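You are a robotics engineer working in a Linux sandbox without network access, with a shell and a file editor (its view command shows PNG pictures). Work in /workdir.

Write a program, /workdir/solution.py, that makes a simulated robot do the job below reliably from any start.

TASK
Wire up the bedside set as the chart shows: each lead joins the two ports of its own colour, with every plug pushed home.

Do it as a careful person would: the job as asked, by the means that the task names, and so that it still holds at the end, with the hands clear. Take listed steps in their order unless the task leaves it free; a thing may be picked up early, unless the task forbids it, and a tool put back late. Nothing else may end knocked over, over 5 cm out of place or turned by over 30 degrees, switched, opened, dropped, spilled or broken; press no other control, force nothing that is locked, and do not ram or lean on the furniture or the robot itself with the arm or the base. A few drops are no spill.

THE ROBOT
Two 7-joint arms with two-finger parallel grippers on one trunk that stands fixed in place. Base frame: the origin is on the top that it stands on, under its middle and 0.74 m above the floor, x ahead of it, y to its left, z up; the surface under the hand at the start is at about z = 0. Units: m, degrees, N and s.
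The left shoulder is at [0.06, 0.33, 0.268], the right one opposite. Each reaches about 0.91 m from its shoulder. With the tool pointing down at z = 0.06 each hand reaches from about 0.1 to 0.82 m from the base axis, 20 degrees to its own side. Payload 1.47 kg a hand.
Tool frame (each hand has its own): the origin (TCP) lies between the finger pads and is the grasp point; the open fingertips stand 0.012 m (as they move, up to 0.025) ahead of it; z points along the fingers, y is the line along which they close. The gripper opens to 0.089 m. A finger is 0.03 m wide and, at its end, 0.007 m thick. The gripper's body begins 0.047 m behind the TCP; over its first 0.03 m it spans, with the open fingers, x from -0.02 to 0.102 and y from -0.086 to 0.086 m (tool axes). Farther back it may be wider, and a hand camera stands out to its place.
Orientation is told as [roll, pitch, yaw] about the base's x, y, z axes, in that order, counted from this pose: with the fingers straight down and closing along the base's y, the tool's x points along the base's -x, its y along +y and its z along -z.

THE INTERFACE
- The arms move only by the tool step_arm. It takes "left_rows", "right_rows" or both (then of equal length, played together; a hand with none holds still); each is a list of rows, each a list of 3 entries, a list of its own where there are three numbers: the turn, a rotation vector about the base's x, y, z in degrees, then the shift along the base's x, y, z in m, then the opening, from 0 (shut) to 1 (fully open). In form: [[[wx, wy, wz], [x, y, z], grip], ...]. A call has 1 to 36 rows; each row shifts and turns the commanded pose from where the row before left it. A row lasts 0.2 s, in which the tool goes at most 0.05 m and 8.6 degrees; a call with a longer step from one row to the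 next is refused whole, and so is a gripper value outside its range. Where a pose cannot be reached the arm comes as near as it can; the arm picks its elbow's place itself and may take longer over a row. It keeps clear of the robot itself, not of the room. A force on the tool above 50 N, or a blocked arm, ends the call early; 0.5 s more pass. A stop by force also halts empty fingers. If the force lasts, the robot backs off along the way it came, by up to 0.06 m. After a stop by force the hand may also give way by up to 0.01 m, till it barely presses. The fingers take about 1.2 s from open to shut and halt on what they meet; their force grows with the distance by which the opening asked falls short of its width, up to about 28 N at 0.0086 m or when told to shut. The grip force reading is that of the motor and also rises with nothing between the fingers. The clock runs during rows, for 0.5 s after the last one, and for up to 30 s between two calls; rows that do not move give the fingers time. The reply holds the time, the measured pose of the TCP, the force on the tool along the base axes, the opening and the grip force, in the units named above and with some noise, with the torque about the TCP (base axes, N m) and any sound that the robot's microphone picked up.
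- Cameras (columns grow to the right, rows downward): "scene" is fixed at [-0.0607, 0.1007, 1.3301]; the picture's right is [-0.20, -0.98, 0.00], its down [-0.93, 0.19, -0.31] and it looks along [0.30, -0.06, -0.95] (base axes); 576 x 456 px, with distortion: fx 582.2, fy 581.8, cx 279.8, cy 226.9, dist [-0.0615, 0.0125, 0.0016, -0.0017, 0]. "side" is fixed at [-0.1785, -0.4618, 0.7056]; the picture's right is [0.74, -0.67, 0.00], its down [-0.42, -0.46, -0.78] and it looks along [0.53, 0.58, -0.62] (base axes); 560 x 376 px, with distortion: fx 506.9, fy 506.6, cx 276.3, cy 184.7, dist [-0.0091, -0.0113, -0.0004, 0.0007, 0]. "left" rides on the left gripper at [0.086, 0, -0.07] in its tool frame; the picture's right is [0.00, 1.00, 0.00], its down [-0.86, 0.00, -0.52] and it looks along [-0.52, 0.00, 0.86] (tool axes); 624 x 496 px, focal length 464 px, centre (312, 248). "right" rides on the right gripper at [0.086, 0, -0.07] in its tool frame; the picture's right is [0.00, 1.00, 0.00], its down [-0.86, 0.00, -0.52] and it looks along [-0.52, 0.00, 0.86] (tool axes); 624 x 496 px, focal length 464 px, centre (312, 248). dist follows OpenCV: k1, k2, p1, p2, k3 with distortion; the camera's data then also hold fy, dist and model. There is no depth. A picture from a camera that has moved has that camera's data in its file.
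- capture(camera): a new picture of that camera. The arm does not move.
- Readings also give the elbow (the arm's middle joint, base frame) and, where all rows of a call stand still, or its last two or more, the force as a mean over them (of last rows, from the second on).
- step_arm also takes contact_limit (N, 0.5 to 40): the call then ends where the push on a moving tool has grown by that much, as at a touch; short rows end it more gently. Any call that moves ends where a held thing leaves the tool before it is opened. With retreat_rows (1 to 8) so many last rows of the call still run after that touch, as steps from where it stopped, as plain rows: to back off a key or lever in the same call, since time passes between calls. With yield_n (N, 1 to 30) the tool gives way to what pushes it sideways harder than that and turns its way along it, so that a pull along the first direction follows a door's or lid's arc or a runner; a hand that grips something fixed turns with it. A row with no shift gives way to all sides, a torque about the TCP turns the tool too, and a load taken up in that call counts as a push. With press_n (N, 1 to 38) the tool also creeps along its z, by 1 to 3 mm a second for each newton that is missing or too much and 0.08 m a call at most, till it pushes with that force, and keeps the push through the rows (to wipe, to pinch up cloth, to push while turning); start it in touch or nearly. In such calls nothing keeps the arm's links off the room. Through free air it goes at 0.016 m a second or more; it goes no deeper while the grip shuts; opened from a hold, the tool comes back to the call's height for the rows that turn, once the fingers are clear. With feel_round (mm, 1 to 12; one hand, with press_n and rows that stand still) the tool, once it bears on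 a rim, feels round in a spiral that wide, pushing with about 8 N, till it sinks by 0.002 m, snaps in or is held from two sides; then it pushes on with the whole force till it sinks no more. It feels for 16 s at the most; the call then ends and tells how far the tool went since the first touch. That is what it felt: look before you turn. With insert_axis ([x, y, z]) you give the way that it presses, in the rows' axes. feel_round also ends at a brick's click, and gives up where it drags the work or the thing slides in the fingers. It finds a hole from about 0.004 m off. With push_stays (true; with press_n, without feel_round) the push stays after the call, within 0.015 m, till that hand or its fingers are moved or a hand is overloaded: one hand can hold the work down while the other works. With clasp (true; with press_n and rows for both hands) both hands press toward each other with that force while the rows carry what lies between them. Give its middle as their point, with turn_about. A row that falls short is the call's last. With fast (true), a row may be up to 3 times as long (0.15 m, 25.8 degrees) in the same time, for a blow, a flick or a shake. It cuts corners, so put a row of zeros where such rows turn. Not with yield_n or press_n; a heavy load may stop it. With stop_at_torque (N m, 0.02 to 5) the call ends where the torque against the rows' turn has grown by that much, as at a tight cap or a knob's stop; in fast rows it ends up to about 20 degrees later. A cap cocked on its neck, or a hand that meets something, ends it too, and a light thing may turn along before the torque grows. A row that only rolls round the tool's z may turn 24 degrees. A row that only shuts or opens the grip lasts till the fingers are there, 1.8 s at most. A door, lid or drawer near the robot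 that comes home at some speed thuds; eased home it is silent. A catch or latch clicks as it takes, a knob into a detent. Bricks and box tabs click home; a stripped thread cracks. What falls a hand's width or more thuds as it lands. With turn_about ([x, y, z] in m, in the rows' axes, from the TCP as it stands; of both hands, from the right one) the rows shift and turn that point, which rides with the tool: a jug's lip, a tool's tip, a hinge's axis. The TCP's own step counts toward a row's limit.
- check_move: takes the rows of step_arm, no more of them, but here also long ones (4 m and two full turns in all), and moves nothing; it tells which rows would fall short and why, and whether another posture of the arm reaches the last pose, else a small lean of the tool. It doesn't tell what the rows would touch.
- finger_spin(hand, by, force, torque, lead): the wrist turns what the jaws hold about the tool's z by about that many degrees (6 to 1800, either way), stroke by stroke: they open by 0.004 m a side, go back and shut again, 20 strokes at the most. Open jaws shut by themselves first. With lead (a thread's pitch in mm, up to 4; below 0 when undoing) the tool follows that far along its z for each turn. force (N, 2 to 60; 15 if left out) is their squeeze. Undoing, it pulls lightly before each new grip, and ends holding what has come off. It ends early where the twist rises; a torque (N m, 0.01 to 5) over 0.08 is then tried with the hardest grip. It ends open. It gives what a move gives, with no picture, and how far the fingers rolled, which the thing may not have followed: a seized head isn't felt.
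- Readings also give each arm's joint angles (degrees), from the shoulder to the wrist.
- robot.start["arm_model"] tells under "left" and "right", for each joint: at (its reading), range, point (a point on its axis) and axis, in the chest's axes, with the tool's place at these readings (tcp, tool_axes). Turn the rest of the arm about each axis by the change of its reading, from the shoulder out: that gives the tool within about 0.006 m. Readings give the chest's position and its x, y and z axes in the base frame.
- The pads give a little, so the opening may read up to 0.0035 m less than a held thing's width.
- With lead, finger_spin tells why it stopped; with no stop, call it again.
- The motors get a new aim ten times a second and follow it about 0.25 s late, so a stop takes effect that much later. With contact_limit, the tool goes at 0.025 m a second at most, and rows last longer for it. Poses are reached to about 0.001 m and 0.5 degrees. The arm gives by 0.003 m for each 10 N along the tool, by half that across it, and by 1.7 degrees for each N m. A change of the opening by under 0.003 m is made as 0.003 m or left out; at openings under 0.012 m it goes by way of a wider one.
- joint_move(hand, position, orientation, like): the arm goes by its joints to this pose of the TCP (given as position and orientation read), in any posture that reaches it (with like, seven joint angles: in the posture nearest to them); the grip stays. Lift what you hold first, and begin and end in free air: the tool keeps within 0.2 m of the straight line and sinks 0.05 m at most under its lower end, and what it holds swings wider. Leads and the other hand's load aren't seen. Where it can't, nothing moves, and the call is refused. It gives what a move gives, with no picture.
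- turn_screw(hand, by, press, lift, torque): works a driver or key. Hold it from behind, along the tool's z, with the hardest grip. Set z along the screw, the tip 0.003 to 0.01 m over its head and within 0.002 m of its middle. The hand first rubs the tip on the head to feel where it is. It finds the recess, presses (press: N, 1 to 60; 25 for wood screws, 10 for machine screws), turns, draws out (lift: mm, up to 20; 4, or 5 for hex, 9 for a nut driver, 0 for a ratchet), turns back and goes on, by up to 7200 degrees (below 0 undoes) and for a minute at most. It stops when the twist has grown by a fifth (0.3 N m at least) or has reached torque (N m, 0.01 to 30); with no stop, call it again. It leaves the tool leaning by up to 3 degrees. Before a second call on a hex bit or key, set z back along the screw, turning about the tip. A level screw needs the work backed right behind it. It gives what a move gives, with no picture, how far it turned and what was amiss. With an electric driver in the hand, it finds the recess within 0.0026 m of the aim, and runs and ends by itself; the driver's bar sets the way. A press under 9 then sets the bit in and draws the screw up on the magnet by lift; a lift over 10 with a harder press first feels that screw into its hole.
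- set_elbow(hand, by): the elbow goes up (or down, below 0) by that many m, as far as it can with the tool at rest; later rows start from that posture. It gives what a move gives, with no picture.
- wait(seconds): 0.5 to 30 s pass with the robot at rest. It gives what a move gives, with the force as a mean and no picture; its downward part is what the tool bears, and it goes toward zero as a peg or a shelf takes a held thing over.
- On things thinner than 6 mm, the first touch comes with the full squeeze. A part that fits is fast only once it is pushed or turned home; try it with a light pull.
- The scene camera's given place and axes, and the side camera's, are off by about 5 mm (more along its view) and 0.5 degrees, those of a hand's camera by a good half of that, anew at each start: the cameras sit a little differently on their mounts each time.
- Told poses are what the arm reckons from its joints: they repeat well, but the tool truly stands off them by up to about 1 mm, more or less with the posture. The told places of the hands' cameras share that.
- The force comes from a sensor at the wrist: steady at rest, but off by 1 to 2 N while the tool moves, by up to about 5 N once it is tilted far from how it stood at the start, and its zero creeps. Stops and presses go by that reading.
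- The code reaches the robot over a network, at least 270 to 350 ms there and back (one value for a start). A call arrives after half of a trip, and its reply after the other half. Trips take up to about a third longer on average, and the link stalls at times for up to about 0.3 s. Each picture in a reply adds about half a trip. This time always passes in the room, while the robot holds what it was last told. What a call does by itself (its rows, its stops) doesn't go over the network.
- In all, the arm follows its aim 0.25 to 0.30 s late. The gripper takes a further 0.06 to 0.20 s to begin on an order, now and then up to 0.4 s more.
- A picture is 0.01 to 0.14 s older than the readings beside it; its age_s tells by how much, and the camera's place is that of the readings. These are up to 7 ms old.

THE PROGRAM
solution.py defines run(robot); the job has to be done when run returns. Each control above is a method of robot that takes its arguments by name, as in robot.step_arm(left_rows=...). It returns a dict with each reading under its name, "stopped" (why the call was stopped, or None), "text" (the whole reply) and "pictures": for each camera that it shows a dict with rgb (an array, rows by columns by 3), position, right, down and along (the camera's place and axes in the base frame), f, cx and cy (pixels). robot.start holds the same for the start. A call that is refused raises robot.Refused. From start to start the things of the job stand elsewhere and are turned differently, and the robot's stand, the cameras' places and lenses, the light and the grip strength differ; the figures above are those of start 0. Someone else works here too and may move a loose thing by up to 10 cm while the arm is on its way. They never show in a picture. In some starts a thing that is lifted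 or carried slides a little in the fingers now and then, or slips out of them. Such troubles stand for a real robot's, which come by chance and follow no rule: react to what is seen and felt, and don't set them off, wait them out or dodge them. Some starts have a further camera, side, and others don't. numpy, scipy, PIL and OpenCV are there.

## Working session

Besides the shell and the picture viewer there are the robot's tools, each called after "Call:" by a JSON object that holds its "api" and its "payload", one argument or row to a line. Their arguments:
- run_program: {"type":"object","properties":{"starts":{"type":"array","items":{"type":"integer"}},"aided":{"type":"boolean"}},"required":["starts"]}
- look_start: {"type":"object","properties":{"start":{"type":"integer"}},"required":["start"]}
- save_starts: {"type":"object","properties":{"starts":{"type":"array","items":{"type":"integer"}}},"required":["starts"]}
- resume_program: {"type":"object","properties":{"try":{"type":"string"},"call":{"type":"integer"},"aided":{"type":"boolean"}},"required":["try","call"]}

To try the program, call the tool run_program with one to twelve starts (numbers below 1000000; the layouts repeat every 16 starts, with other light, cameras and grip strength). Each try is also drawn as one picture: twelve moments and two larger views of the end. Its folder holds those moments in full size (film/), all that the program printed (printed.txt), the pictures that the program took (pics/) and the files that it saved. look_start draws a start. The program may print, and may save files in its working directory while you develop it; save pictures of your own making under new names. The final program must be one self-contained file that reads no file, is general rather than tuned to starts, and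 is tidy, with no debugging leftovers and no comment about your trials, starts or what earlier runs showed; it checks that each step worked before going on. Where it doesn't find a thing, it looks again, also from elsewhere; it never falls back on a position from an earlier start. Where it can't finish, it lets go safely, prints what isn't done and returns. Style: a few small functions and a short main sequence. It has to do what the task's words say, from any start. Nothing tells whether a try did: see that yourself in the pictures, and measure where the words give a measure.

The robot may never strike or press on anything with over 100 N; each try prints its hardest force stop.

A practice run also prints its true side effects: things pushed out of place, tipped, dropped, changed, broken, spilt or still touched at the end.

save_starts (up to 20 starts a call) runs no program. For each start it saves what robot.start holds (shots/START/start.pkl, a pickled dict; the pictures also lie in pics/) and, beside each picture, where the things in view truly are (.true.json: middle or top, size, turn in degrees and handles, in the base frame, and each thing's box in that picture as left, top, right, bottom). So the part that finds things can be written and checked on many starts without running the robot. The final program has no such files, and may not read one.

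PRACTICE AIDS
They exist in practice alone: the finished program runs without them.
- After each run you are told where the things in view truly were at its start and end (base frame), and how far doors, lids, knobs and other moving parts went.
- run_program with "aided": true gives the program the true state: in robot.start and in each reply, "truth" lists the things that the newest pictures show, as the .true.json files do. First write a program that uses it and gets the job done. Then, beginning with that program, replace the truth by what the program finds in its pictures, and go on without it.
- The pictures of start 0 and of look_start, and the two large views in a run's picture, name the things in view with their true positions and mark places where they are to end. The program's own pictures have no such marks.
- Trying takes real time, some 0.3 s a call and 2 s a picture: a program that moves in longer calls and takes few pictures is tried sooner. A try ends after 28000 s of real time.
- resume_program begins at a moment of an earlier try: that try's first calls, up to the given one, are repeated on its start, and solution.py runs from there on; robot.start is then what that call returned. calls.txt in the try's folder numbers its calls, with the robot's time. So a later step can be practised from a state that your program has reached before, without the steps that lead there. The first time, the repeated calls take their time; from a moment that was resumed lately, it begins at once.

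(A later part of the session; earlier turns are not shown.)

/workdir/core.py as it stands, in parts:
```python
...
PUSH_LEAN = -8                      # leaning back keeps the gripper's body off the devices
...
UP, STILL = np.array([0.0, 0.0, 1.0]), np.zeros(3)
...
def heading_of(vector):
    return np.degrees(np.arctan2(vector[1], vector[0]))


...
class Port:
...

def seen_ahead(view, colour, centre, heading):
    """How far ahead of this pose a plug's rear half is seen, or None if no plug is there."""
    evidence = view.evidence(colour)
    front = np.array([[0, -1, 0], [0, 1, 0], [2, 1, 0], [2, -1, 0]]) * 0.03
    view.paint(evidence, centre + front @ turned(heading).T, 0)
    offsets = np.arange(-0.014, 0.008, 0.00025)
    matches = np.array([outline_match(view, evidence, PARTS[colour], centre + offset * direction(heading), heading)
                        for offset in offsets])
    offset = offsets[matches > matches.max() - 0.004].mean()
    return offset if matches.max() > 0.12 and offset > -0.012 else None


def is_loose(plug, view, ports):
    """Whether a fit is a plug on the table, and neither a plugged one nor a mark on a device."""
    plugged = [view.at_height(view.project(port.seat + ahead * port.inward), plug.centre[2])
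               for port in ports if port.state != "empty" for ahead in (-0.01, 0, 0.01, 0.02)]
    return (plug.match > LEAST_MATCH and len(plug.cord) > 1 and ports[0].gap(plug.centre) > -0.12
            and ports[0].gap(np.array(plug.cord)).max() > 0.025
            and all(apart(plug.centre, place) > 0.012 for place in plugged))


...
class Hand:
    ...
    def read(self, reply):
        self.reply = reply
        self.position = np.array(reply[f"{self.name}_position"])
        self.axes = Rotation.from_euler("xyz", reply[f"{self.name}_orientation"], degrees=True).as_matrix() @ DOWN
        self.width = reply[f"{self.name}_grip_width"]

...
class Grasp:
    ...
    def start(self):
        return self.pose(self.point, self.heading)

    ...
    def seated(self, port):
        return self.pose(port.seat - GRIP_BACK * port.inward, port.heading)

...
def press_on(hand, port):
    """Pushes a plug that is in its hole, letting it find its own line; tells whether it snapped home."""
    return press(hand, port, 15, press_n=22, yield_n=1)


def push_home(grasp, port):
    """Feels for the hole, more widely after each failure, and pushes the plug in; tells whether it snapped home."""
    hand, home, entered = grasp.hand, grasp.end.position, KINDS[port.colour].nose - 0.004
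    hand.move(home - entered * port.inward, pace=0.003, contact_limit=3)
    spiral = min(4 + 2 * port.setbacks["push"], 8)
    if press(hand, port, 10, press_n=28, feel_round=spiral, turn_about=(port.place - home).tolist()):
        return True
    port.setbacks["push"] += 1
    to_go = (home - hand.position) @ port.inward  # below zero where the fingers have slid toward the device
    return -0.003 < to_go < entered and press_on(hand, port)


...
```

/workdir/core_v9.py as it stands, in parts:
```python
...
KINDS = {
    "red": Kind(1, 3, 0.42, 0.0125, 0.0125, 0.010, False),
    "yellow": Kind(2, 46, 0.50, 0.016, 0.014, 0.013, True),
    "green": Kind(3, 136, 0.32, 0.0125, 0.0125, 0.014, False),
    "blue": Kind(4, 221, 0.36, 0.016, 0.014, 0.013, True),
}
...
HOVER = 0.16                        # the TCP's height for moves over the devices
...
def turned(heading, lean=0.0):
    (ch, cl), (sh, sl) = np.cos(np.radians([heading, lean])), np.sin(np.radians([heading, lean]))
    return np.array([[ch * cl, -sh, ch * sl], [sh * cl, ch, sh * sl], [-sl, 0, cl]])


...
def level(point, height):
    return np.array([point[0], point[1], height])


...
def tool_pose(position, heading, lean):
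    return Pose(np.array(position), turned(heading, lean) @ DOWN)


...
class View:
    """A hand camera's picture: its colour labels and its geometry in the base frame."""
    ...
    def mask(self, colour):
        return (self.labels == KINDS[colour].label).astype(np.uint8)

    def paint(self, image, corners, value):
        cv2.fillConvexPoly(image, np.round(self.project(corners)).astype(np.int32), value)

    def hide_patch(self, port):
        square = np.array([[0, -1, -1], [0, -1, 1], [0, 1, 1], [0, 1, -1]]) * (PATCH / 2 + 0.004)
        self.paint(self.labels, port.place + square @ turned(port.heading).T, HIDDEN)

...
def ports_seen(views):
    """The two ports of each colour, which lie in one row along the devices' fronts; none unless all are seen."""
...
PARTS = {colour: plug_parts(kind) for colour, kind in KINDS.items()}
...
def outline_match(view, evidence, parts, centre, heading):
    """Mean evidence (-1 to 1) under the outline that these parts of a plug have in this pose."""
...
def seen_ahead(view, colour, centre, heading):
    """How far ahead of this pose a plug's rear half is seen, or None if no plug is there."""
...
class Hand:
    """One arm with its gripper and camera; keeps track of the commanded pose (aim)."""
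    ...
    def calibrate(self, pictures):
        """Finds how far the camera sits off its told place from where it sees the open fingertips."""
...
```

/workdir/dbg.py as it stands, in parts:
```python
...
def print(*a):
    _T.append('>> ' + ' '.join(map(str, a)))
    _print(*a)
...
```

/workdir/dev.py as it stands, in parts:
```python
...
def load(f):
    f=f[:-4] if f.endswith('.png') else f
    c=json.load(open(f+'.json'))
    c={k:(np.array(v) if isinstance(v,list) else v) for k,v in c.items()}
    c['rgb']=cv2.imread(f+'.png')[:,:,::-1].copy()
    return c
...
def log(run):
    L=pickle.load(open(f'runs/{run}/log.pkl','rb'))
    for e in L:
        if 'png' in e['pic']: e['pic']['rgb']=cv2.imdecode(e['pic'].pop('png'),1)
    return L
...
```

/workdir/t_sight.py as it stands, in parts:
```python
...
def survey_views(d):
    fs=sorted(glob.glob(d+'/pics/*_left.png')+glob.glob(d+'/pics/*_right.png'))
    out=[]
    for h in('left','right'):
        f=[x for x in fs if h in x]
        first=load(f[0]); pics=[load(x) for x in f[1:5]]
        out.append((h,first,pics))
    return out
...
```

View /workdir/v/p.png

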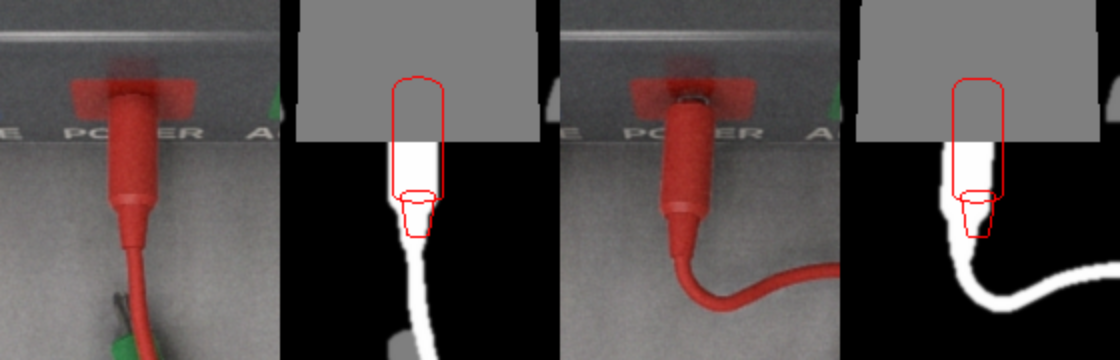

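```bash
cd /workdir; cat > t_insp.py <<'EOF'
import glob,cv2,numpy as np,sys,os,pickle,types
from multiprocessing import Pool
from dev import *; from core import *
import core_v9
def shift_of(first,pics):
    d,a,r=first['down'],first['along'],first['right']
    axes=np.column_stack([-0.8566*d-0.5159*a,r,-0.5159*d+0.8566*a]); pos=first['position']-axes@[0.086,0,-0.07]
    h=types.SimpleNamespace(first_sight=(View(first),pos,axes),camera_shift=np.zeros(3)); Hand.calibrate(h,pics); return h.camera_shift
def gather(d):
    from t_sight import survey_views
    S=survey_views(d); sh={h:shift_of(f,p) for h,f,p in S}
    ports=ports_seen([View(p,sh[h]) for h,_,pics in S for p in pics]); out=[]
    for f in sorted(glob.glob(f'{d}/pics/*_left.json')+glob.glob(f'{d}/pics/*_right.json'))[10:]:
        c=json.load(open(f)); h='left' if 'left' in f else 'right'
        for k,port in enumerate(ports):
            pos,axes=tool_pose(level(port.place-0.035*port.inward,HOVER),port.heading,18)
            if np.linalg.norm(pos+axes@[0.086,0,-0.07]-c['position'])<0.004: out.append((d,k,port,f[:-5],sh[h]))
    return out
if __name__=='__main__':
    ds=[d for d in sorted(glob.glob('runs/02[6-9]_*')+glob.glob('runs/03[0139]_*')+glob.glob('runs/04[014]_*'))]
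    with Pool(8) as p: R=p.map(gather,ds)
    pickle.dump(R,open('insp.pkl','wb')); print(len(R),sum(map(len,R)),[ (r[0][0][5:],len(r)) for r in R if r and len(r)<16],[d for d,r in zip(ds,R) if not r])
EOF
time python3 t_insp.py
cat > t_insp2.py <<'EOF'
import pickle,os
from multiprocessing import Pool
from dev import *; from core import *
import core_v9
def depth2(view,colour,centre,heading):
    evidence = view.evidence(colour)
    front = np.array([[0, -1, 0], [0, 1, 0], [2, 1, 0], [2, -1, 0]]) * 0.03
    view.paint(evidence, centre + front @ turned(heading).T, 0)
    def matches(offsets): return np.array([outline_match(view,evidence,PARTS[colour],centre+turned(heading)@o,heading) for o in offsets])
    sides=np.arange(-0.004,0.0041,0.00025); m=matches([[0,s,0] for s in sides]); aside=sides[m>m.max()-0.004].mean()
    offsets=np.arange(-0.014,0.008,0.00025); m=matches([[o,aside,0] for o in offsets]); o=offsets[m>m.max()-0.004].mean()
    return (o if m.max()>0.12 and o>-0.012 else None),aside,m.max()
def nose(view,port):
    top=KINDS[port.colour].height/2
    win=np.array([[0,-0.004,top+0.003],[0,0.004,top+0.003],[-0.009,0.004,top],[-0.009,-0.004,top]])
    m=np.zeros_like(view.labels); view.paint(m,port.place+win@turned(port.heading).T,1)
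    return (view.mask(port.colour)[m>0]==0).mean()
def one(R):
    out=[]
    for d,k,port,f,sh in R:
        view=View(load(f),sh); g=nose(view,port); view.hide_patch(port)
        out.append((d[5:],k,port.colour,os.path.basename(f),core_v9.seen_ahead(view,port.colour,port.seat,port.heading),*depth2(view,port.colour,port.seat,port.heading),g))
    return out
if __name__=='__main__':
    with Pool(8) as p: O=sum(p.map(one,pickle.load(open('insp.pkl','rb'))),[])
    pickle.dump(O,open('insp2.pkl','wb'))
    G={}
    for o in O: G.setdefault(o[:3],[]).append(o[3:])
    A=[]
    for key,v in G.items():
        v=[x for x in v if x[1] is not None or x[2] is not None]
        if len(v)==2 and None not in v[0]+v[1]:
            A.append([1000*(v[1][1]-v[0][1]),1000*(v[1][2]-v[0][2]),1000*v[0][2],1000*v[1][3],v[0][5],v[1][5],v[1][5]-v[0][5]])
            if abs(A[-1][1])>0.6 or A[-1][5]>0.12: print('ODD',key,np.round(A[-1],2))
        else: print(key,[(x[0][:3],x[1] and round(1000*float(x[1]),1),x[2] and round(1000*float(x[2]),1),round(float(x[5]),2)) for x in v])
    print(len(A),'old dd, new dd, depth, aside, nose0, nose1, dnose'); print(np.percentile(A,[0,1,10,50,90,99,100],axis=0).round(2))
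EOF
time python3 t_insp2.py | cut -c1-250
```

```text
75 1310 [('031_start1608', 1)] ['runs/028_start102', 'runs/041_start4800']
('026_start111', 2, 'yellow') [('057', 1.0, 1.0, 0.0), ('376', 0.6, 0.5, 0.0), ('408', 0.9, 0.8, 0.0)]
('026_start111', 3, 'yellow') [('121', -0.4, -0.2, 0.0), ('374', -0.5, -0.4, 0.0), ('406', -0.4, -0.2, 0.0)]
('026_start111', 5, 'green') [('153', 0.6, 0.8, 0.0), ('364', -0.4, -0.1, 0.0), ('381', -0.6, -0.4, 0.0), ('393', 0.5, 0.9, 0.0), ('397', 0.6, 1.0, 0.0)]
('026_start111', 0, 'red') [('185', -0.1, -0.1, 0.0), ('368', 0.6, 0.6, 0.0), ('401', 0.4, 0.5, 0.0)]
('026_start111', 1, 'red') [('216', 0.0, 0.8, 0.0), ('362', 0.5, 0.9, 0.0), ('395', 0.5, 0.8, 0.0)]
('026_start111', 7, 'blue') [('247', 1.3, 1.3, 0.0), ('378', 1.0, 1.0, 0.0), ('410', 1.0, 1.0, 0.0)]
('026_start111', 6, 'blue') [('277', 0.4, 0.4, 0.0), ('370', 0.5, 0.5, 0.0), ('403', 0.3, 0.4, 0.0)]
('026_start111', 4, 'green') [('360', -0.9, -0.6, 0.0), ('366', -1.0, -0.6, 0.0), ('399', -0.6, -0.5, 0.0)]
ODD ('026_start96', 0, 'red') [-0.63 -0.63  1.5  -0.75  0.    0.    0.  ]
('026_start98', 0, 'red') [('202', -5.4, -4.7, 0.07), ('204', -5.2, -4.7, 0.08), ('216', 0.5, 0.8, 0.0), ('371', 0.1, 0.1, 0.0)]
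('027_start102', 3, 'yellow') [('057', -1.0, -1.0, 0.0), ('060', -1.1, -1.1, 0.0), ('074', -1.1, -1.1, 0.0), ('076', -1.0, -1.0, 0.0), ('092', -4.1, -4.1, 0.06), ('094', -4.1, -4.1, 0.05), ('111', -1.0, -1.0, 0.0), ('113', -1.0, -1.0, 0.0), ('195', -
('027_start102', 2, 'yellow') [('163', 0.4, 0.4, 0.0)]
('027_start102', 5, 'green') [('305', 1.6, 1.8, 0.0)]
('027_start102', 7, 'blue') [('250', 1.6, 1.5, 0.0)]
('027_start102', 1, 'red') [('335', 1.8, 1.9, 0.0)]
('027_start102', 6, 'blue') [('364', 0.6, 0.6, 0.0)]
('027_start102', 0, 'red') [('463', 0.6, 0.8, 0.0)]
('027_start102', 4, 'green') [('492', 0.9, 0.9, 0.0)]
('027_start127', 2, 'yellow') [('089', 1.6, 1.6, 0.0), ('437', 1.6, 1.6, 0.0), ('458', 1.1, 1.1, 0.0)]
('027_start127', 3, 'yellow') [('122', 1.5, 1.4, 0.0), ('435', 1.4, 1.4, 0.0), ('456', 1.1, 1.1, 0.0)]
('027_start127', 5, 'green') [('154', 1.5, 1.5, 0.0), ('425', 0.8, 0.6, 0.0), ('442', 1.0, 1.0, 0.0), ('446', 0.8, 0.9, 0.0)]
('027_start127', 0, 'red') [('187', -0.2, -0.1, 0.0), ('430', -0.2, -0.1, 0.0), ('450', -0.2, -0.2, 0.0)]
('027_start127', 1, 'red') [('219', 0.8, 0.8, 0.0), ('423', 1.1, 0.9, 0.0), ('444', 0.8, 0.8, 0.0)]
('027_start127', 7, 'blue') [('250', 1.4, 1.4, 0.0), ('439', 1.4, 1.4, 0.0), ('460', 1.5, 1.4, 0.0)]
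('027_start127', 6, 'blue') [('280', -0.4, -0.2, 0.0), ('432', -0.1, -0.2, 0.0), ('452', -0.4, -0.2, 0.0)]
('027_start127', 4, 'green') [('421', 0.3, 0.6, 0.0), ('427', 0.1, 0.4, 0.0), ('448', 0.4, 0.8, 0.0)]
('028_start99', 5, 'green') [('257', 0.6, 0.6, 0.0), ('322', 0.4, 0.5, 0.0), ('355', 0.5, 0.5, 0.0), ('670', 0.5, 0.5, 0.0)]
('028_start99', 2, 'yellow') [('100', 1.9, 1.6, 0.0), ('334', 2.0, 2.0, 0.0), ('367', 1.9, 1.8, 0.0), ('682', 1.6, 1.5, 0.0)]
('028_start99', 3, 'yellow') [('132', 1.6, 1.6, 0.0), ('332', 1.6, 1.6, 0.0), ('364', 1.6, 1.6, 0.0), ('680', 1.6, 1.5, 0.0)]
('028_start99', 0, 'red') [('164', 2.8, 2.8, 0.0), ('326', 2.6, 2.8, 0.0), ('339', 2.6, 2.8, 0.0), ('351', 2.9, 3.0, 0.0), ('359', 3.0, 2.9, 0.0), ('675', 2.6, 2.8, 0.0)]
('028_start99', 1, 'red') [('195', 0.1, 0.4, 0.0), ('320', 0.6, 0.8, 0.0), ('353', 0.0, 0.4, 0.0), ('668', 0.4, 0.8, 0.0)]
('028_start99', 4, 'green') [('226', 2.5, 2.4, 0.0), ('324', 2.3, 2.1, 0.0), ('357', 2.4, 2.4, 0.0), ('673', 2.3, 2.3, 0.0)]
('028_start99', 7, 'blue') [('287', 1.6, 1.5, 0.0), ('336', 1.9, 1.8, 0.0), ('369', 1.6, 1.5, 0.0), ('684', 1.5, 1.3, 0.0)]
('028_start99', 6, 'blue') [('318', 4.1, 4.3, 0.0), ('328', 4.4, 4.4, 0.0), ('361', 4.0, 4.1, 0.0), ('666', 4.3, 4.3, 0.0), ('677', 4.1, 4.1, 0.0)]
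('029_start99', 5, 'green') [('061', -4.5, -4.2, 0.14), ('064', -4.5, -4.2, 0.14), ('078', 0.4, 0.5, 0.0), ('305', 0.5, 0.5, 0.0), ('338', 0.3, 0.5, 0.0), ('363', 0.4, 0.5, 0.0)]
('029_start99', 4, 'green') [('112', 3.0, 3.0, 0.0), ('307', 2.5, 2.5, 0.0), ('340', 2.6, 2.6, 0.0), ('365', 2.6, 2.6, 0.0)]
('029_start99', 2, 'yellow') [('146', 1.9, 1.6, 0.0), ('317', 1.6, 1.5, 0.0), ('349', 1.5, 1.3, 0.0), ('374', 1.6, 1.5, 0.0)]
('029_start99', 3, 'yellow') [('177', 1.8, 1.6, 0.0), ('314', 1.6, 1.6, 0.0), ('347', 1.8, 1.8, 0.0), ('372', 1.6, 1.6, 0.0)]
('029_start99', 0, 'red') [('208', 2.9, 2.9, 0.0), ('309', 2.8, 2.8, 0.0), ('322', 2.9, 2.9, 0.0), ('334', 3.1, 3.3, 0.0), ('342', 3.0, 3.1, 0.0), ('367', 3.3, 3.3, 0.0)]
('029_start99', 1, 'red') [('239', -0.9, -0.2, 0.0), ('303', -1.0, -0.5, 0.0), ('336', -0.7, -0.1, 0.0), ('361', -0.6, -0.1, 0.0)]
('029_start99', 7, 'blue') [('269', 1.6, 1.5, 0.0), ('319', 1.4, 1.3, 0.0), ('351', 1.4, 1.3, 0.0), ('376', 1.1, 1.0, 0.0)]
('029_start99', 6, 'blue') [('301', 4.3, 4.4, 0.0), ('311', 4.5, 4.4, 0.0), ('344', 4.3, 4.3, 0.0), ('359', 4.1, 4.1, 0.0), ('369', 4.4, 4.3, 0.0)]
('030_start1600', 0, 'red') [('227', -2.9, -4.1, 0.09), ('229', -3.0, -4.2, 0.09), ('244', 0.9, 1.0, 0.0), ('337', 0.6, 0.6, 0.0)]
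('031_start1608', 3, 'yellow') [('145', -1.7, -1.5, 0.0)]
ODD ('040_start3213', 4, 'green') [-0.5  -0.63  2.38 -0.37  0.    0.    0.  ]
('040_start3215', 2, 'yellow') [('088', 2.6, 2.5, 0.0), ('355', 2.1, 2.1, 0.0), ('388', 2.4, 2.4, 0.0)]
('040_start3215', 3, 'yellow') [('122', 2.3, 2.3, 0.0), ('353', 2.1, 2.1, 0.0), ('386', 2.4, 2.4, 0.0)]
('040_start3215', 5, 'green') [('154', 0.5, 0.5, 0.0), ('344', 0.6, 0.8, 0.0), ('377', 0.8, 0.6, 0.0)]
('040_start3215', 0, 'red') [('185', 2.5, 2.4, 0.0), ('348', 1.1, 1.3, 0.0), ('361', 1.4, 1.5, 0.0), ('372', 2.0, 2.0, 0.0), ('381', 2.4, 2.5, 0.0)]
('040_start3215', 1, 'red') [('217', 0.9, 1.0, 0.0), ('342', 1.1, 1.3, 0.0), ('374', 1.3, 1.3, 0.0)]
('040_start3215', 7, 'blue') [('248', 0.3, 0.3, 0.0), ('357', 0.5, 0.4, 0.0), ('390', 0.3, 0.3, 0.0)]
('040_start3215', 6, 'blue') [('278', 2.3, 2.4, 0.0), ('350', 2.4, 2.5, 0.0), ('383', 2.1, 2.3, 0.0)]
('040_start3215', 4, 'green') [('340', 2.5, 2.5, 0.0), ('346', 2.4, 2.4, 0.0), ('379', 2.1, 2.1, 0.0)]
('041_start4805', 1, 'red') [('194', -2.7, -2.7, 0.1), ('196', -2.9, -2.7, 0.11), ('208', 1.5, 1.5, 0.0), ('326', 1.4, 1.5, 0.0)]
('044_start4809', 1, 'red') [('196', -4.5, -4.5, 0.11), ('198', -4.5, -4.5, 0.12), ('210', 1.5, 1.3, 0.0), ('304', 1.5, 1.3, 0.0)]
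('044_start4811', 7, 'blue') [('059', 0.9, 0.8, 0.0), ('419', 0.5, 0.5, 0.0), ('451', 0.5, 0.4, 0.0)]
('044_start4811', 3, 'yellow') [('095', 1.0, 0.9, 0.0), ('417', 0.9, 0.8, 0.0), ('449', 0.9, 0.9, 0.0)]
('044_start4811', 4, 'green') [('128', 1.0, 0.9, 0.0), ('407', 1.1, 1.3, 0.0), ('440', 1.0, 1.0, 0.0)]
('044_start4811', 0, 'red') [('160', -0.2, -0.1, 0.0), ('410', -0.5, -0.2, 0.0), ('443', -0.5, -0.1, 0.0)]
('044_start4811', 2, 'yellow') [('191', -0.1, 0.1, 0.0), ('414', -0.1, 0.1, 0.0), ('447', 0.0, 0.3, 0.0)]
('044_start4811', 1, 'red') [('294', 0.3, 0.9, 0.0), ('403', -4.1, 0.5, 0.0), ('422', -3.1, 0.3, 0.0), ('434', 0.0, 0.8, 0.0), ('436', 0.3, 0.9, 0.0)]
('044_start4811', 5, 'green') [('324', 0.8, 1.1, 0.0), ('405', 1.0, 1.3, 0.0), ('438', 1.0, 1.1, 0.0)]
('044_start4811', 6, 'blue') [('400', 0.4, 0.6, 0.0), ('412', 0.3, 0.4, 0.0), ('445', 0.1, 0.3, 0.0)]
ODD ('044_start4815', 0, 'red') [-1.   -2.13  0.13  2.    0.    0.03  0.03]
516 old dd, new dd, depth, aside, nose0, nose1, dnose
[[-1.   -2.13 -1.75 -1.37  0.    0.   -0.04]
 [-0.5  -0.5  -1.25 -1.11  0.    0.    0.  ]
 [-0.25 -0.25  0.13 -0.62  0.    0.    0.  ]
 [ 0.    0.    1.25  0.    0.    0.    0.  ]
 [ 0.25  0.25  2.13  0.75  0.    0.    0.  ]
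 [ 0.5   0.5   3.23  1.25  0.    0.    0.  ]
 [ 0.88  0.5   4.38  2.13  0.04  0.03  0.03]]
real	0m20.158s
user	0m32.800s
sys	0m4.687s

real	0m38.259s
user	1m6.442s
sys	0m8.100s
```

```bash
cd /workdir; python3 - <<'EOF'
s=open('core.py').read()
a=s.index('def seen_ahead('); b=s.index('def is_loose(')
s=s[:a]+'''def seen_ahead(view, colour, centre, heading):
    """How far ahead of this pose a plug's rear half is seen, wherever it is sideways; None if no plug is there."""
    evidence, axes = view.evidence(colour), turned(heading).T
    view.paint(evidence, centre + 0.03 * np.array([[0, -1, 0], [0, 1, 0], [2, 1, 0], [2, -1, 0]]) @ axes, 0)
    for way, least, most in ((axes[1], -0.004, 0.0041), (axes[0], -0.014, 0.008)):
        offsets = np.arange(least, most, 0.00025)
        matches = np.array([outline_match(view, evidence, PARTS[colour], centre + x * way, heading) for x in offsets])
        offset = offsets[matches > matches.max() - 0.004].mean()
        centre = centre + offset * way
    return offset if matches.max() > 0.12 and offset > -0.012 else None


'''+s[b:]
open('core.py','w').write(s)
EOF
awk 'length>120' core.py
cat > t_inh.py <<'EOF'
import glob,re
from multiprocessing import Pool
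from dev import *; from core import *
import core_v9
def one(d):
    t=open(d+'/trace.txt').read(); sh={h:np.array(eval(v)) for h,v in re.findall(r'## shift (\w+) (\S+)',t)}
    H=re.findall(r'## inhand (\w+) (\S+)',t); L=[e for e in log(d[5:]) if 'bring_to_port' in e['tag']]; out=[]
    for (colour,val),e in zip(H,L):
        c=e['pic']; dn,a,r=(np.array(c[k]) for k in('down','along','right'))
        axes=np.column_stack([-0.8566*dn-0.5159*a,r,-0.5159*dn+0.8566*a]); pos=c['position']-axes@[0.086,0,-0.07]; hd=heading_of(-axes[:,0])
        port=Port(colour,np.zeros(3),hd); k=KINDS[colour]; home=Grasp('insert',k.height/2*UP,hd,k.width,PUSH_LEAN).seated(port).position
        v=View(c,sh[e['hand']]); ce=port.seat+pos-home
        out.append((d,colour,val,core_v9.seen_ahead(v,colour,ce,hd),seen_ahead(v,colour,ce,hd)))
    return out
with Pool(8) as p: O=sum(p.map(one,glob.glob('runs/02[5-7]_*')+glob.glob('runs/033_*')),[])
A=np.array([[o[3],o[4],o[4]-o[3]] for o in O if None not in o[3:]])*1000
print(len(O),len(A)); print(np.percentile(A,[0,1,10,50,90,99,100],axis=0).round(2))
for o in O:
    if None in o[3:] or abs(o[3]-o[4])>0.0012 or abs(o[4]-0.001)>0.004: print(o)
EOF
python3 t_inh.py; awk '{dt=$2-p; p=$2; if ($1>=140 && $1<=175) printf "%s%s:%.1f ", $1, substr($4,1,2), dt}' runs/044_start4809/calls.txt
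```

```text
277 277
[[-4.37 -4.5  -2.38]
 [-3.4  -3.4  -0.97]
 [-1.87 -1.8  -0.25]
 [ 0.13  0.13  0.  ]
 [ 2.25  2.    0.3 ]
 [ 3.53  3.16  1.13]
 [ 4.5   3.63  1.25]]
('runs/025_start81', 'blue', '-0.0035', np.float64(-0.0033749999999999904), np.float64(-0.00324999999999999))
('runs/026_start103', 'green', '0.0038', np.float64(0.004500000000000016), np.float64(0.0021250000000000145))
('runs/026_start111', 'green', '0.0029', np.float64(0.002625000000000015), np.float64(0.0013750000000000134))
('runs/026_start98', 'green', '0.0015', np.float64(0.0012500000000000133), np.float64(0.0025000000000000152))
('runs/025_start70', 'yellow', '-0.0042', np.float64(-0.0034999999999999905), np.float64(-0.0034999999999999905))
('runs/025_start70', 'yellow', '-0.0036', np.float64(-0.0034999999999999905), np.float64(-0.0034999999999999905))
('runs/025_start70', 'yellow', '-0.0032', np.float64(-0.0032499999999999903), np.float64(-0.0033749999999999904))
('runs/025_start69', 'blue', '-0.003', np.float64(-0.00312499999999999), np.float64(-0.00312499999999999))
('runs/025_start73', 'yellow', '-0.0037', np.float64(-0.004374999999999991), np.float64(-0.004499999999999992))
('runs/026_start106', 'green', '0.0011', np.float64(0.0031250000000000154), np.float64(0.0013750000000000134))
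140ch:0.3 141st:1.7 142st:2.9 143st:3.2 144st:1.0 145st:1.7 146st:2.8 147st:1.1 148st:1.9 149ca:0.3 150st:2.3 151st:2.0 152st:4.0 153st:3.9 154st:1.3 155st:1.3 156st:2.4 157st:3.6 158st:2.1 159jo:7.5 160ca:0.3 161jo:1.3 162ca:0.3 163st:2.3 164jo:1.8 165st:5.1 166st:1.7 167st:3.8 168st:1.9 169st:1.7 170st:4.4 171st:2.0 172jo:1.9 173ca:0.3 174jo:2.4 175jo:2.7 
```

```bash
cd /workdir; cat > solution.py <<'EOF'
def run(robot):
    print('\n'.join(x for x in robot.start['text'].split('\n') if not x.startswith(('left','chest','right_j','right_e','right j'))))
EOF
```

```text
(no output)
```

Call:
{"api": "resume_program", "payload": {
  "try": "044_start4809",
  "call": 152
}}

```text
start 4809: the program ran to its end; ended at 282 s after 0 calls; force stops 0; side effects: red lead b is still touched; picture: runs/045_start4809/film.png
truly, at the start (base frame, m): blue lead middle [0.203, 0.148, 0.002]; blue plug middle [0.32, 0.304, 0.007], turned -106.0 degrees; blue plug middle [0.31, -0.016, 0.007], turned -92.0 degrees; yellow lead middle [0.291, 0.117, 0.003]; yellow plug middle [0.341, 0.198, 0.007], turned -80.0 degrees; yellow plug middle [0.38, 0.081, 0.007], turned -64.0 degrees; green lead middle [0.3, -0.138, 0.003]; green plug middle [0.394, -0.126, 0.006], turned -130.0 degrees; green plug middle [0.331, -0.227, 0.006], turned -114.0 degrees; red lead middle [0.213, -0.22, 0.002]; red plug middle [0.265, -0.071, 0.006], turned -68.0 degrees; red plug middle [0.355, -0.289, 0.006], turned -54.0 degrees; cordless handset middle [0.503, 0.362, 0.078], turned -90.0 degrees; wiring chart middle [0.727, -0.067, 0.15], turned -91.0 degrees
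truly, at the end (base frame, m): blue lead middle [0.203, 0.148, 0.002]; blue plug middle [0.32, 0.304, 0.007], turned -106.0 degrees; blue plug middle [0.31, -0.016, 0.007], turned -92.0 degrees; yellow lead middle [0.34, 0.1, 0.025]; yellow plug middle [0.415, 0.16, 0.036], turned -90.0 degrees; yellow plug middle [0.415, 0.04, 0.036], turned -90.0 degrees; green lead middle [0.34, -0.169, 0.026]; green plug middle [0.416, -0.11, 0.036], turned -90.0 degrees; green plug middle [0.416, -0.225, 0.036], turned -90.0 degrees; red lead middle [0.237, -0.201, 0.007]; red plug middle [0.264, -0.07, 0.006], turned -71.0 degrees; red plug middle [0.409, -0.28, 0.033], turned -93.0 degrees; wiring chart middle [0.727, -0.067, 0.15], turned -91.0 degrees; cordless handset middle [0.503, 0.362, 0.078], turned -90.0 degrees
t: 281.6
right_position: [0.4044, -0.2803, 0.0549]
right_orientation: [0.6, -5.5, 0.1]
right_ft_force: [1.5, 0.4, -2.5]
right_mean force: [-13.93, 0.56, 1.78]
right_wrist_torque: [-0.03, 0.1, -0.01]
right_grip_width: 0.0115
right_grasp_force: 28.3
the right tool went since the first touch: [0.0083, -0.0002, -0.0017]
stopped in row 10 (right hand): it sank and bears again, or is held from two sides; the commanded pose is now the measured one
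```

Call:
{"api": "resume_program", "payload": {
  "try": "044_start4809",
  "call": 153
}}

```text
start 4809: the program ran to its end; ended at 286 s after 0 calls; force stops 1, the hardest at 50 N; side effects: red lead b is still touched; picture: runs/046_start4809/film.png
truly, at the start (base frame, m): blue lead middle [0.203, 0.148, 0.002]; blue plug middle [0.32, 0.304, 0.007], turned -106.0 degrees; blue plug middle [0.31, -0.016, 0.007], turned -92.0 degrees; yellow lead middle [0.291, 0.117, 0.003]; yellow plug middle [0.341, 0.198, 0.007], turned -80.0 degrees; yellow plug middle [0.38, 0.081, 0.007], turned -64.0 degrees; green lead middle [0.3, -0.138, 0.003]; green plug middle [0.394, -0.126, 0.006], turned -130.0 degrees; green plug middle [0.331, -0.227, 0.006], turned -114.0 degrees; red lead middle [0.213, -0.22, 0.002]; red plug middle [0.265, -0.071, 0.006], turned -68.0 degrees; red plug middle [0.355, -0.289, 0.006], turned -54.0 degrees; cordless handset middle [0.503, 0.362, 0.078], turned -90.0 degrees; wiring chart middle [0.727, -0.067, 0.15], turned -91.0 degrees
truly, at the end (base frame, m): blue lead middle [0.203, 0.148, 0.002]; blue plug middle [0.32, 0.304, 0.007], turned -106.0 degrees; blue plug middle [0.31, -0.016, 0.007], turned -92.0 degrees; yellow lead middle [0.34, 0.1, 0.025]; yellow plug middle [0.415, 0.16, 0.036], turned -90.0 degrees; yellow plug middle [0.415, 0.04, 0.036], turned -90.0 degrees; green lead middle [0.34, -0.169, 0.026]; green plug middle [0.416, -0.11, 0.036], turned -90.0 degrees; green plug middle [0.416, -0.225, 0.036], turned -90.0 degrees; red lead middle [0.237, -0.201, 0.006]; red plug middle [0.264, -0.07, 0.006], turned -71.0 degrees; red plug middle [0.409, -0.28, 0.032], turned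 -94.0 degrees; wiring chart middle [0.727, -0.067, 0.15], turned -91.0 degrees; cordless handset middle [0.503, 0.362, 0.078], turned -90.0 degrees
t: 285.5
right_position: [0.4102, -0.2802, 0.0528]
right_orientation: [0.1, -0.2, 0.2]
right_ft_force: [2.7, 0.7, -3.2]
right_mean force: [-17.72, 0.66, 1.84]
right_wrist_torque: [-0.03, 0.11, -0.02]
right_grip_width: 0.0115
right_grasp_force: 28.3
stops so far: 1, the hardest at 50 N
stopped in row 15 (right hand): the force on the tool passed its limit at 50 N (the readings are from after the stop); the commanded pose is now the measured one
```

```bash
cd /workdir; cp core.py solution.py; python3 - <<'EOF'
import glob,re
p=lambda s,k=0:[float(x) for x in re.findall(r'\[([-\d.,]+)\]',s)[k].split(',')]
for f in sorted(glob.glob('runs/02[0-7]*/trace.txt')+glob.glob('runs/03*/trace.txt')):
    L=open(f).read().split('\n')
    for i,l in enumerate(L):
        if 'press_on<push_home' in l:
            b=[x for x in L[:i] if 'bring_to_port<' in x][-1]
            print(f.split('/')[1],'y%.2f'%p(l)[1],'dz before %+.1f after %+.1f'%(1000*(p(L[i-1])[2]-p(b)[2]),1000*(p(l)[2]-p(b)[2])),'pitch',p(L[i-1],1)[1],p(l,1)[1],'snap' in l)
EOF
```

```text
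021_start49 y0.30 dz before +0.5 after +1.7 pitch -6.1 -1.3 True
021_start59 y0.04 dz before +1.4 after +2.1 pitch -6.3 -5.0 True
023_start67 y-0.06 dz before -0.6 after -1.1 pitch -6.7 -6.8 True
023_start68 y-0.06 dz before +0.7 after +2.3 pitch -6.2 -0.7 True
023_start71 y-0.11 dz before -0.3 after +1.3 pitch -5.9 -1.2 True
025_start73 y-0.28 dz before +0.4 after +1.3 pitch -7.4 -4.2 True
025_start73 y-0.06 dz before -0.1 after +2.2 pitch -6.4 -0.7 True
026_start100 y-0.23 dz before -0.7 after +1.0 pitch -5.6 -0.9 True
026_start101 y-0.11 dz before +0.4 after +2.5 pitch -6.2 -1.6 True
026_start97 y-0.01 dz before +0.2 after +0.9 pitch -7.7 -3.1 False
026_start98 y-0.06 dz before +4.5 after +7.0 pitch -6.6 -0.4 False
026_start98 y-0.28 dz before +0.9 after +2.3 pitch -6.8 -4.0 True
027_start110 y-0.28 dz before +0.2 after +2.5 pitch -6.0 0.5 True
027_start127 y-0.06 dz before +0.3 after +2.3 pitch -5.3 -0.3 True
032_start1608 y-0.06 dz before +3.4 after +4.0 pitch -7.5 -5.8 True
```

```bash
cd /workdir; python3 - <<'EOF'
s=open('core.py').read()
old='''    to_go = (home - hand.position) @ port.inward  # below zero where the fingers have slid toward the device
    return -0.003 < to_go < entered and press_on(hand, port)
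'''
new='''    ahead, _, higher = (hand.position - home) @ turned(port.heading)
    needs_fresh_grip = ahead > 0.003 or higher < -0.0012  # the plug has slid in the fingers, or is cocked
    return ahead > -entered and not needs_fresh_grip and press_on(hand, port)
'''
assert old in s; open('core.py','w').write(s.replace(old,new))
EOF
awk 'length>120' core.py; python3 -c "import core"; cp core.py solution.py; cp core.py core_v10.py; cmp core.py solution.py && echo ok
```

```text
ok
```

Call:
{"api": "run_program", "payload": {
  "starts": [6400,6401,6402,6403,6404,6405,6406,6407]
}}

```text
start 6400: the program ran to its end; ended at 554 s after 283 calls; force stops 0; side effects: none; picture: runs/047_start6400/film.png
truly, at the start (base frame, m): blue lead middle [0.189, 0.124, 0.002]; blue plug middle [0.268, 0.302, 0.007], turned -93.0 degrees; blue plug middle [0.33, -0.012, 0.007], turned -79.0 degrees; yellow lead middle [0.264, 0.165, 0.003]; yellow plug middle [0.351, 0.206, 0.007], turned -113.0 degrees; yellow plug middle [0.318, 0.086, 0.007], turned -97.0 degrees; green lead middle [0.309, -0.179, 0.003]; green plug middle [0.397, -0.143, 0.006], turned -115.0 degrees; green plug middle [0.363, -0.257, 0.006], turned -99.0 degrees; red lead middle [0.286, -0.194, 0.002]; red plug middle [0.381, -0.069, 0.006], turned -86.0 degrees; red plug middle [0.399, -0.304, 0.006], turned -72.0 degrees; cordless handset middle [0.503, 0.362, 0.078], turned -90.0 degrees; wiring chart middle [0.699, 0.023, 0.15], turned -99.0 degrees
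truly, at the end (base frame, m): blue lead middle [0.299, 0.133, 0.014]; blue plug middle [0.415, 0.295, 0.036], turned -90.0 degrees; blue plug middle [0.416, -0.01, 0.036], turned -90.0 degrees; yellow lead middle [0.34, 0.101, 0.025]; yellow plug middle [0.415, 0.16, 0.036], turned -90.0 degrees; yellow plug middle [0.415, 0.04, 0.036], turned -90.0 degrees; green lead middle [0.34, -0.169, 0.025]; green plug middle [0.416, -0.11, 0.036], turned -90.0 degrees; green plug middle [0.416, -0.225, 0.036], turned -90.0 degrees; red lead middle [0.306, -0.163, 0.015]; red plug middle [0.414, -0.06, 0.036], turned -89.0 degrees; red plug middle [0.414, -0.28, 0.036], turned -90.0 degrees; cordless handset middle [0.503, 0.362, 0.078], turned -90.0 degrees
All plugs are home.

start 6401: the program ran to its end; ended at 815 s after 394 calls; force stops 0; side effects: none; picture: runs/047_start6401/film.png
truly, at the start (base frame, m): blue lead middle [0.215, 0.133, 0.002]; blue plug middle [0.302, 0.306, 0.007], turned -96.0 degrees; blue plug middle [0.348, -0.01, 0.007], turned -82.0 degrees; yellow lead middle [0.288, 0.162, 0.003]; yellow plug middle [0.382, 0.176, 0.007], turned -130.0 degrees; yellow plug middle [0.317, 0.071, 0.007], turned -114.0 degrees; green lead middle [0.247, -0.224, 0.004]; green plug middle [0.279, -0.138, 0.006], turned -66.0 degrees; green plug middle [0.338, -0.227, 0.006], turned -44.0 degrees; red lead middle [0.29, -0.243, 0.002]; red plug middle [0.413, -0.146, 0.006], turned -101.0 degrees; red plug middle [0.373, -0.378, 0.006], turned -86.0 degrees; cordless handset middle [0.503, 0.362, 0.078], turned -90.0 degrees; wiring chart middle [0.679, -0.052, 0.15], turned -81.0 degrees
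truly, at the end (base frame, m): blue lead middle [0.299, 0.136, 0.014]; blue plug middle [0.416, 0.295, 0.036], turned -90.0 degrees; blue plug middle [0.415, -0.01, 0.036], turned -90.0 degrees; yellow lead middle [0.34, 0.1, 0.027]; yellow plug middle [0.415, 0.16, 0.036], turned -90.0 degrees; yellow plug middle [0.415, 0.04, 0.036], turned -90.0 degrees; green lead middle [0.342, -0.17, 0.021]; green plug middle [0.416, -0.11, 0.036], turned -90.0 degrees; green plug middle [0.416, -0.225, 0.036], turned -90.0 degrees; red lead middle [0.32, -0.142, 0.016]; red plug middle [0.414, -0.061, 0.036], turned -88.0 degrees; red plug middle [0.414, -0.28, 0.036], turned -90.0 degrees; cordless handset middle [0.503, 0.362, 0.078], turned -90.0 degrees
All plugs are home.

start 6402: the program ran to its end; ended at 716 s after 362 calls; force stops 0; side effects: none; picture: runs/047_start6402/film.png
truly, at the start (base frame, m): blue lead middle [0.261, 0.136, 0.002]; blue plug middle [0.374, 0.294, 0.007], turned -104.0 degrees; blue plug middle [0.372, -0.026, 0.007], turned -90.0 degrees; yellow lead middle [0.268, 0.137, 0.003]; yellow plug middle [0.357, 0.172, 0.007], turned -117.0 degrees; yellow plug middle [0.318, 0.055, 0.007], turned -101.0 degrees; green lead middle [0.305, -0.207, 0.003]; green plug middle [0.346, -0.122, 0.006], turned -73.0 degrees; green plug middle [0.397, -0.23, 0.006], turned -57.0 degrees; red lead middle [0.353, -0.277, 0.003]; red plug middle [0.463, -0.163, 0.006], turned -93.0 degrees; red plug middle [0.452, -0.399, 0.006], turned -79.0 degrees; cordless handset middle [0.503, 0.362, 0.078], turned -90.0 degrees; wiring chart middle [0.664, -0.01, 0.15], turned -102.0 degrees
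truly, at the end (base frame, m): blue lead middle [0.298, 0.136, 0.014]; blue plug middle [0.415, 0.295, 0.036], turned -90.0 degrees; blue plug middle [0.416, -0.01, 0.036], turned -90.0 degrees; yellow lead middle [0.34, 0.101, 0.027]; yellow plug middle [0.415, 0.16, 0.036], turned -90.0 degrees; yellow plug middle [0.416, 0.04, 0.036], turned -90.0 degrees; green lead middle [0.341, -0.164, 0.028]; green plug middle [0.416, -0.11, 0.036], turned -90.0 degrees; green plug middle [0.416, -0.225, 0.036], turned -90.0 degrees; red lead middle [0.307, -0.161, 0.016]; red plug middle [0.414, -0.06, 0.036], turned -89.0 degrees; red plug middle [0.414, -0.28, 0.036], turned -90.0 degrees; cordless handset middle [0.503, 0.362, 0.078], turned -90.0 degrees
A red plug slipped out of the fingers.
A red plug looks short of home and is pushed again.
All plugs are home.

start 6403: the program ran to its end; ended at 513 s after 261 calls; force stops 0; side effects: none; picture: runs/047_start6403/film.png
truly, at the start (base frame, m): blue lead middle [0.215, 0.2, 0.002]; blue plug middle [0.378, 0.307, 0.007], turned -126.0 degrees; blue plug middle [0.259, 0.009, 0.007], turned -112.0 degrees; yellow lead middle [0.253, 0.16, 0.003]; yellow plug middle [0.347, 0.177, 0.007], turned -128.0 degrees; yellow plug middle [0.286, 0.07, 0.007], turned -112.0 degrees; green lead middle [0.285, -0.168, 0.003]; green plug middle [0.371, -0.128, 0.006], turned -112.0 degrees; green plug middle [0.342, -0.243, 0.006], turned -96.0 degrees; red lead middle [0.232, -0.155, 0.002]; red plug middle [0.352, -0.053, 0.006], turned -98.0 degrees; red plug middle [0.319, -0.286, 0.006], turned -84.0 degrees; wiring chart middle [0.657, 0.056, 0.15], turned -94.0 degrees; cordless handset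 middle [0.503, 0.362, 0.078], turned -90.0 degrees
truly, at the end (base frame, m): blue lead middle [0.298, 0.136, 0.014]; blue plug middle [0.415, 0.295, 0.036], turned -90.0 degrees; blue plug middle [0.416, -0.01, 0.036], turned -90.0 degrees; yellow lead middle [0.34, 0.101, 0.026]; yellow plug middle [0.415, 0.16, 0.036], turned -90.0 degrees; yellow plug middle [0.416, 0.04, 0.036], turned -90.0 degrees; green lead middle [0.34, -0.167, 0.031]; green plug middle [0.416, -0.11, 0.036], turned -90.0 degrees; green plug middle [0.416, -0.225, 0.036], turned -90.0 degrees; red lead middle [0.306, -0.165, 0.015]; red plug middle [0.414, -0.06, 0.036], turned -90.0 degrees; red plug middle [0.414, -0.28, 0.035], turned -91.0 degrees; cordless handset middle [0.503, 0.362, 0.078], turned -90.0 degrees
All plugs are home.

start 6404: the program ran to its end; ended at 491 s after 264 calls; force stops 0; side effects: none; picture: runs/047_start6404/film.png
truly, at the start (base frame, m): blue lead middle [0.278, 0.169, 0.002]; blue plug middle [0.398, 0.322, 0.007], turned -107.0 degrees; blue plug middle [0.381, 0.003, 0.007], turned -93.0 degrees; yellow lead middle [0.306, 0.106, 0.003]; yellow plug middle [0.386, 0.158, 0.007], turned -105.0 degrees; yellow plug middle [0.371, 0.035, 0.007], turned -89.0 degrees; green lead middle [0.254, -0.182, 0.003]; green plug middle [0.332, -0.13, 0.006], turned -103.0 degrees; green plug middle [0.322, -0.248, 0.006], turned -88.0 degrees; red lead middle [0.272, -0.176, 0.004]; red plug middle [0.402, -0.097, 0.006], turned -108.0 degrees; red plug middle [0.342, -0.324, 0.006], turned -100.0 degrees; wiring chart middle [0.649, 0.142, 0.15], turned -93.0 degrees; cordless handset middle [0.503, 0.362, 0.078],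 turned -90.0 degrees
truly, at the end (base frame, m): blue lead middle [0.298, 0.137, 0.014]; blue plug middle [0.415, 0.295, 0.036], turned -90.0 degrees; blue plug middle [0.415, -0.01, 0.036], turned -91.0 degrees; yellow lead middle [0.34, 0.101, 0.027]; yellow plug middle [0.415, 0.16, 0.036], turned -91.0 degrees; yellow plug middle [0.415, 0.04, 0.036], turned -90.0 degrees; green lead middle [0.34, -0.169, 0.026]; green plug middle [0.416, -0.11, 0.036], turned -90.0 degrees; green plug middle [0.416, -0.225, 0.036], turned -90.0 degrees; red lead middle [0.306, -0.164, 0.015]; red plug middle [0.414, -0.06, 0.035], turned -90.0 degrees; red plug middle [0.414, -0.28, 0.036], turned -90.0 degrees; cordless handset middle [0.503, 0.362, 0.078], turned -90.0 degrees
All plugs are home.

start 6405: the program ran to its end; ended at 513 s after 260 calls; force stops 0; side effects: none; picture: runs/047_start6405/film.png
truly, at the start (base frame, m): blue lead middle [0.245, 0.166, 0.002]; blue plug middle [0.367, 0.318, 0.007], turned -108.0 degrees; blue plug middle [0.346, -0.002, 0.007], turned -94.0 degrees; yellow lead middle [0.248, 0.155, 0.003]; yellow plug middle [0.338, 0.189, 0.007], turned -117.0 degrees; yellow plug middle [0.297, 0.073, 0.007], turned -101.0 degrees; green lead middle [0.264, -0.132, 0.003]; green plug middle [0.352, -0.11, 0.006], turned -125.0 degrees; green plug middle [0.309, -0.218, 0.006], turned -109.0 degrees; red lead middle [0.275, -0.185, 0.002]; red plug middle [0.355, -0.05, 0.006], turned -76.0 degrees; red plug middle [0.404, -0.28, 0.006], turned -69.0 degrees; wiring chart middle [0.632, -0.003, 0.15], turned -94.0 degrees; cordless handset middle [0.503, 0.362, 0.078], turned -90.0 degrees
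truly, at the end (base frame, m): blue lead middle [0.298, 0.136, 0.014]; blue plug middle [0.415, 0.295, 0.036], turned -90.0 degrees; blue plug middle [0.416, -0.01, 0.036], turned -90.0 degrees; yellow lead middle [0.34, 0.101, 0.027]; yellow plug middle [0.415, 0.16, 0.036], turned -90.0 degrees; yellow plug middle [0.415, 0.04, 0.036], turned -90.0 degrees; green lead middle [0.339, -0.168, 0.032]; green plug middle [0.416, -0.11, 0.036], turned -90.0 degrees; green plug middle [0.416, -0.225, 0.036], turned -90.0 degrees; red lead middle [0.306, -0.164, 0.014]; red plug middle [0.414, -0.06, 0.036], turned -89.0 degrees; red plug middle [0.414, -0.28, 0.035], turned -91.0 degrees; cordless handset middle [0.503, 0.362, 0.078], turned -90.0 degrees
All plugs are home.

start 6406: the program ran to its end; ended at 661 s after 327 calls; force stops 0; side effects: none; picture: runs/047_start6406/film.png
truly, at the start (base frame, m): blue lead middle [0.205, 0.139, 0.002]; blue plug middle [0.32, 0.295, 0.007], turned -105.0 degrees; blue plug middle [0.313, -0.024, 0.007], turned -91.0 degrees; yellow lead middle [0.306, 0.06, 0.003]; yellow plug middle [0.344, 0.148, 0.007], turned -72.0 degrees; yellow plug middle [0.399, 0.037, 0.007], turned -56.0 degrees; green lead middle [0.243, -0.206, 0.005]; green plug middle [0.289, -0.126, 0.007], turned -78.0 degrees; green plug middle [0.333, -0.232, 0.006], turned -59.0 degrees; red lead middle [0.262, -0.227, 0.002]; red plug middle [0.372, -0.115, 0.006], turned -94.0 degrees; red plug middle [0.364, -0.35, 0.006], turned -83.0 degrees; cordless handset middle [0.503, 0.362, 0.078], turned -90.0 degrees; wiring chart middle [0.707, -0.057, 0.15], turned -93.0 degrees
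truly, at the end (base frame, m): blue lead middle [0.298, 0.136, 0.014]; blue plug middle [0.415, 0.295, 0.036], turned -90.0 degrees; blue plug middle [0.416, -0.01, 0.036], turned -90.0 degrees; yellow lead middle [0.34, 0.101, 0.027]; yellow plug middle [0.415, 0.16, 0.036], turned -90.0 degrees; yellow plug middle [0.415, 0.04, 0.036], turned -90.0 degrees; green lead middle [0.34, -0.17, 0.026]; green plug middle [0.416, -0.11, 0.036], turned -90.0 degrees; green plug middle [0.416, -0.225, 0.036], turned -90.0 degrees; red lead middle [0.306, -0.165, 0.016]; red plug middle [0.413, -0.06, 0.037], turned -88.0 degrees; red plug middle [0.414, -0.28, 0.035], turned -90.0 degrees; cordless handset middle [0.503, 0.362, 0.078], turned -90.0 degrees
All plugs are home.

start 6407: the program ran to its end; ended at 602 s after 312 calls; force stops 0; side effects: none; picture: runs/047_start6407/film.png
truly, at the start (base frame, m): blue lead middle [0.146, 0.062, 0.002]; blue plug middle [0.201, 0.248, 0.007], turned -86.0 degrees; blue plug middle [0.302, -0.056, 0.007], turned -72.0 degrees; yellow lead middle [0.233, 0.102, 0.003]; yellow plug middle [0.319, 0.144, 0.007], turned -112.0 degrees; yellow plug middle [0.289, 0.024, 0.007], turned -96.0 degrees; green lead middle [0.209, -0.247, 0.005]; green plug middle [0.24, -0.16, 0.007], turned -67.0 degrees; green plug middle [0.305, -0.259, 0.006], turned -53.0 degrees; red lead middle [0.211, -0.23, 0.004]; red plug middle [0.307, -0.1, 0.006], turned -81.0 degrees; red plug middle [0.321, -0.335, 0.006], turned -65.0 degrees; wiring chart middle [0.641, 0.014, 0.15], turned -82.0 degrees; cordless handset middle [0.453, 0.312, 0.078], turned -90.0 degrees
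truly, at the end (base frame, m): blue lead middle [0.248, 0.085, 0.014]; blue plug middle [0.366, 0.245, 0.036], turned -90.0 degrees; blue plug middle [0.366, -0.06, 0.036], turned -90.0 degrees; yellow lead middle [0.29, 0.05, 0.026]; yellow plug middle [0.366, 0.11, 0.036], turned -90.0 degrees; yellow plug middle [0.365, -0.01, 0.036], turned -90.0 degrees; green lead middle [0.291, -0.219, 0.024]; green plug middle [0.366, -0.16, 0.036], turned -90.0 degrees; green plug middle [0.366, -0.275, 0.036], turned -90.0 degrees; red lead middle [0.271, -0.195, 0.018]; red plug middle [0.364, -0.11, 0.035], turned -90.0 degrees; red plug middle [0.364, -0.33, 0.036], turned -90.0 degrees; cordless handset middle [0.453, 0.312, 0.078], turned -90.0 degrees
All plugs are home.
```

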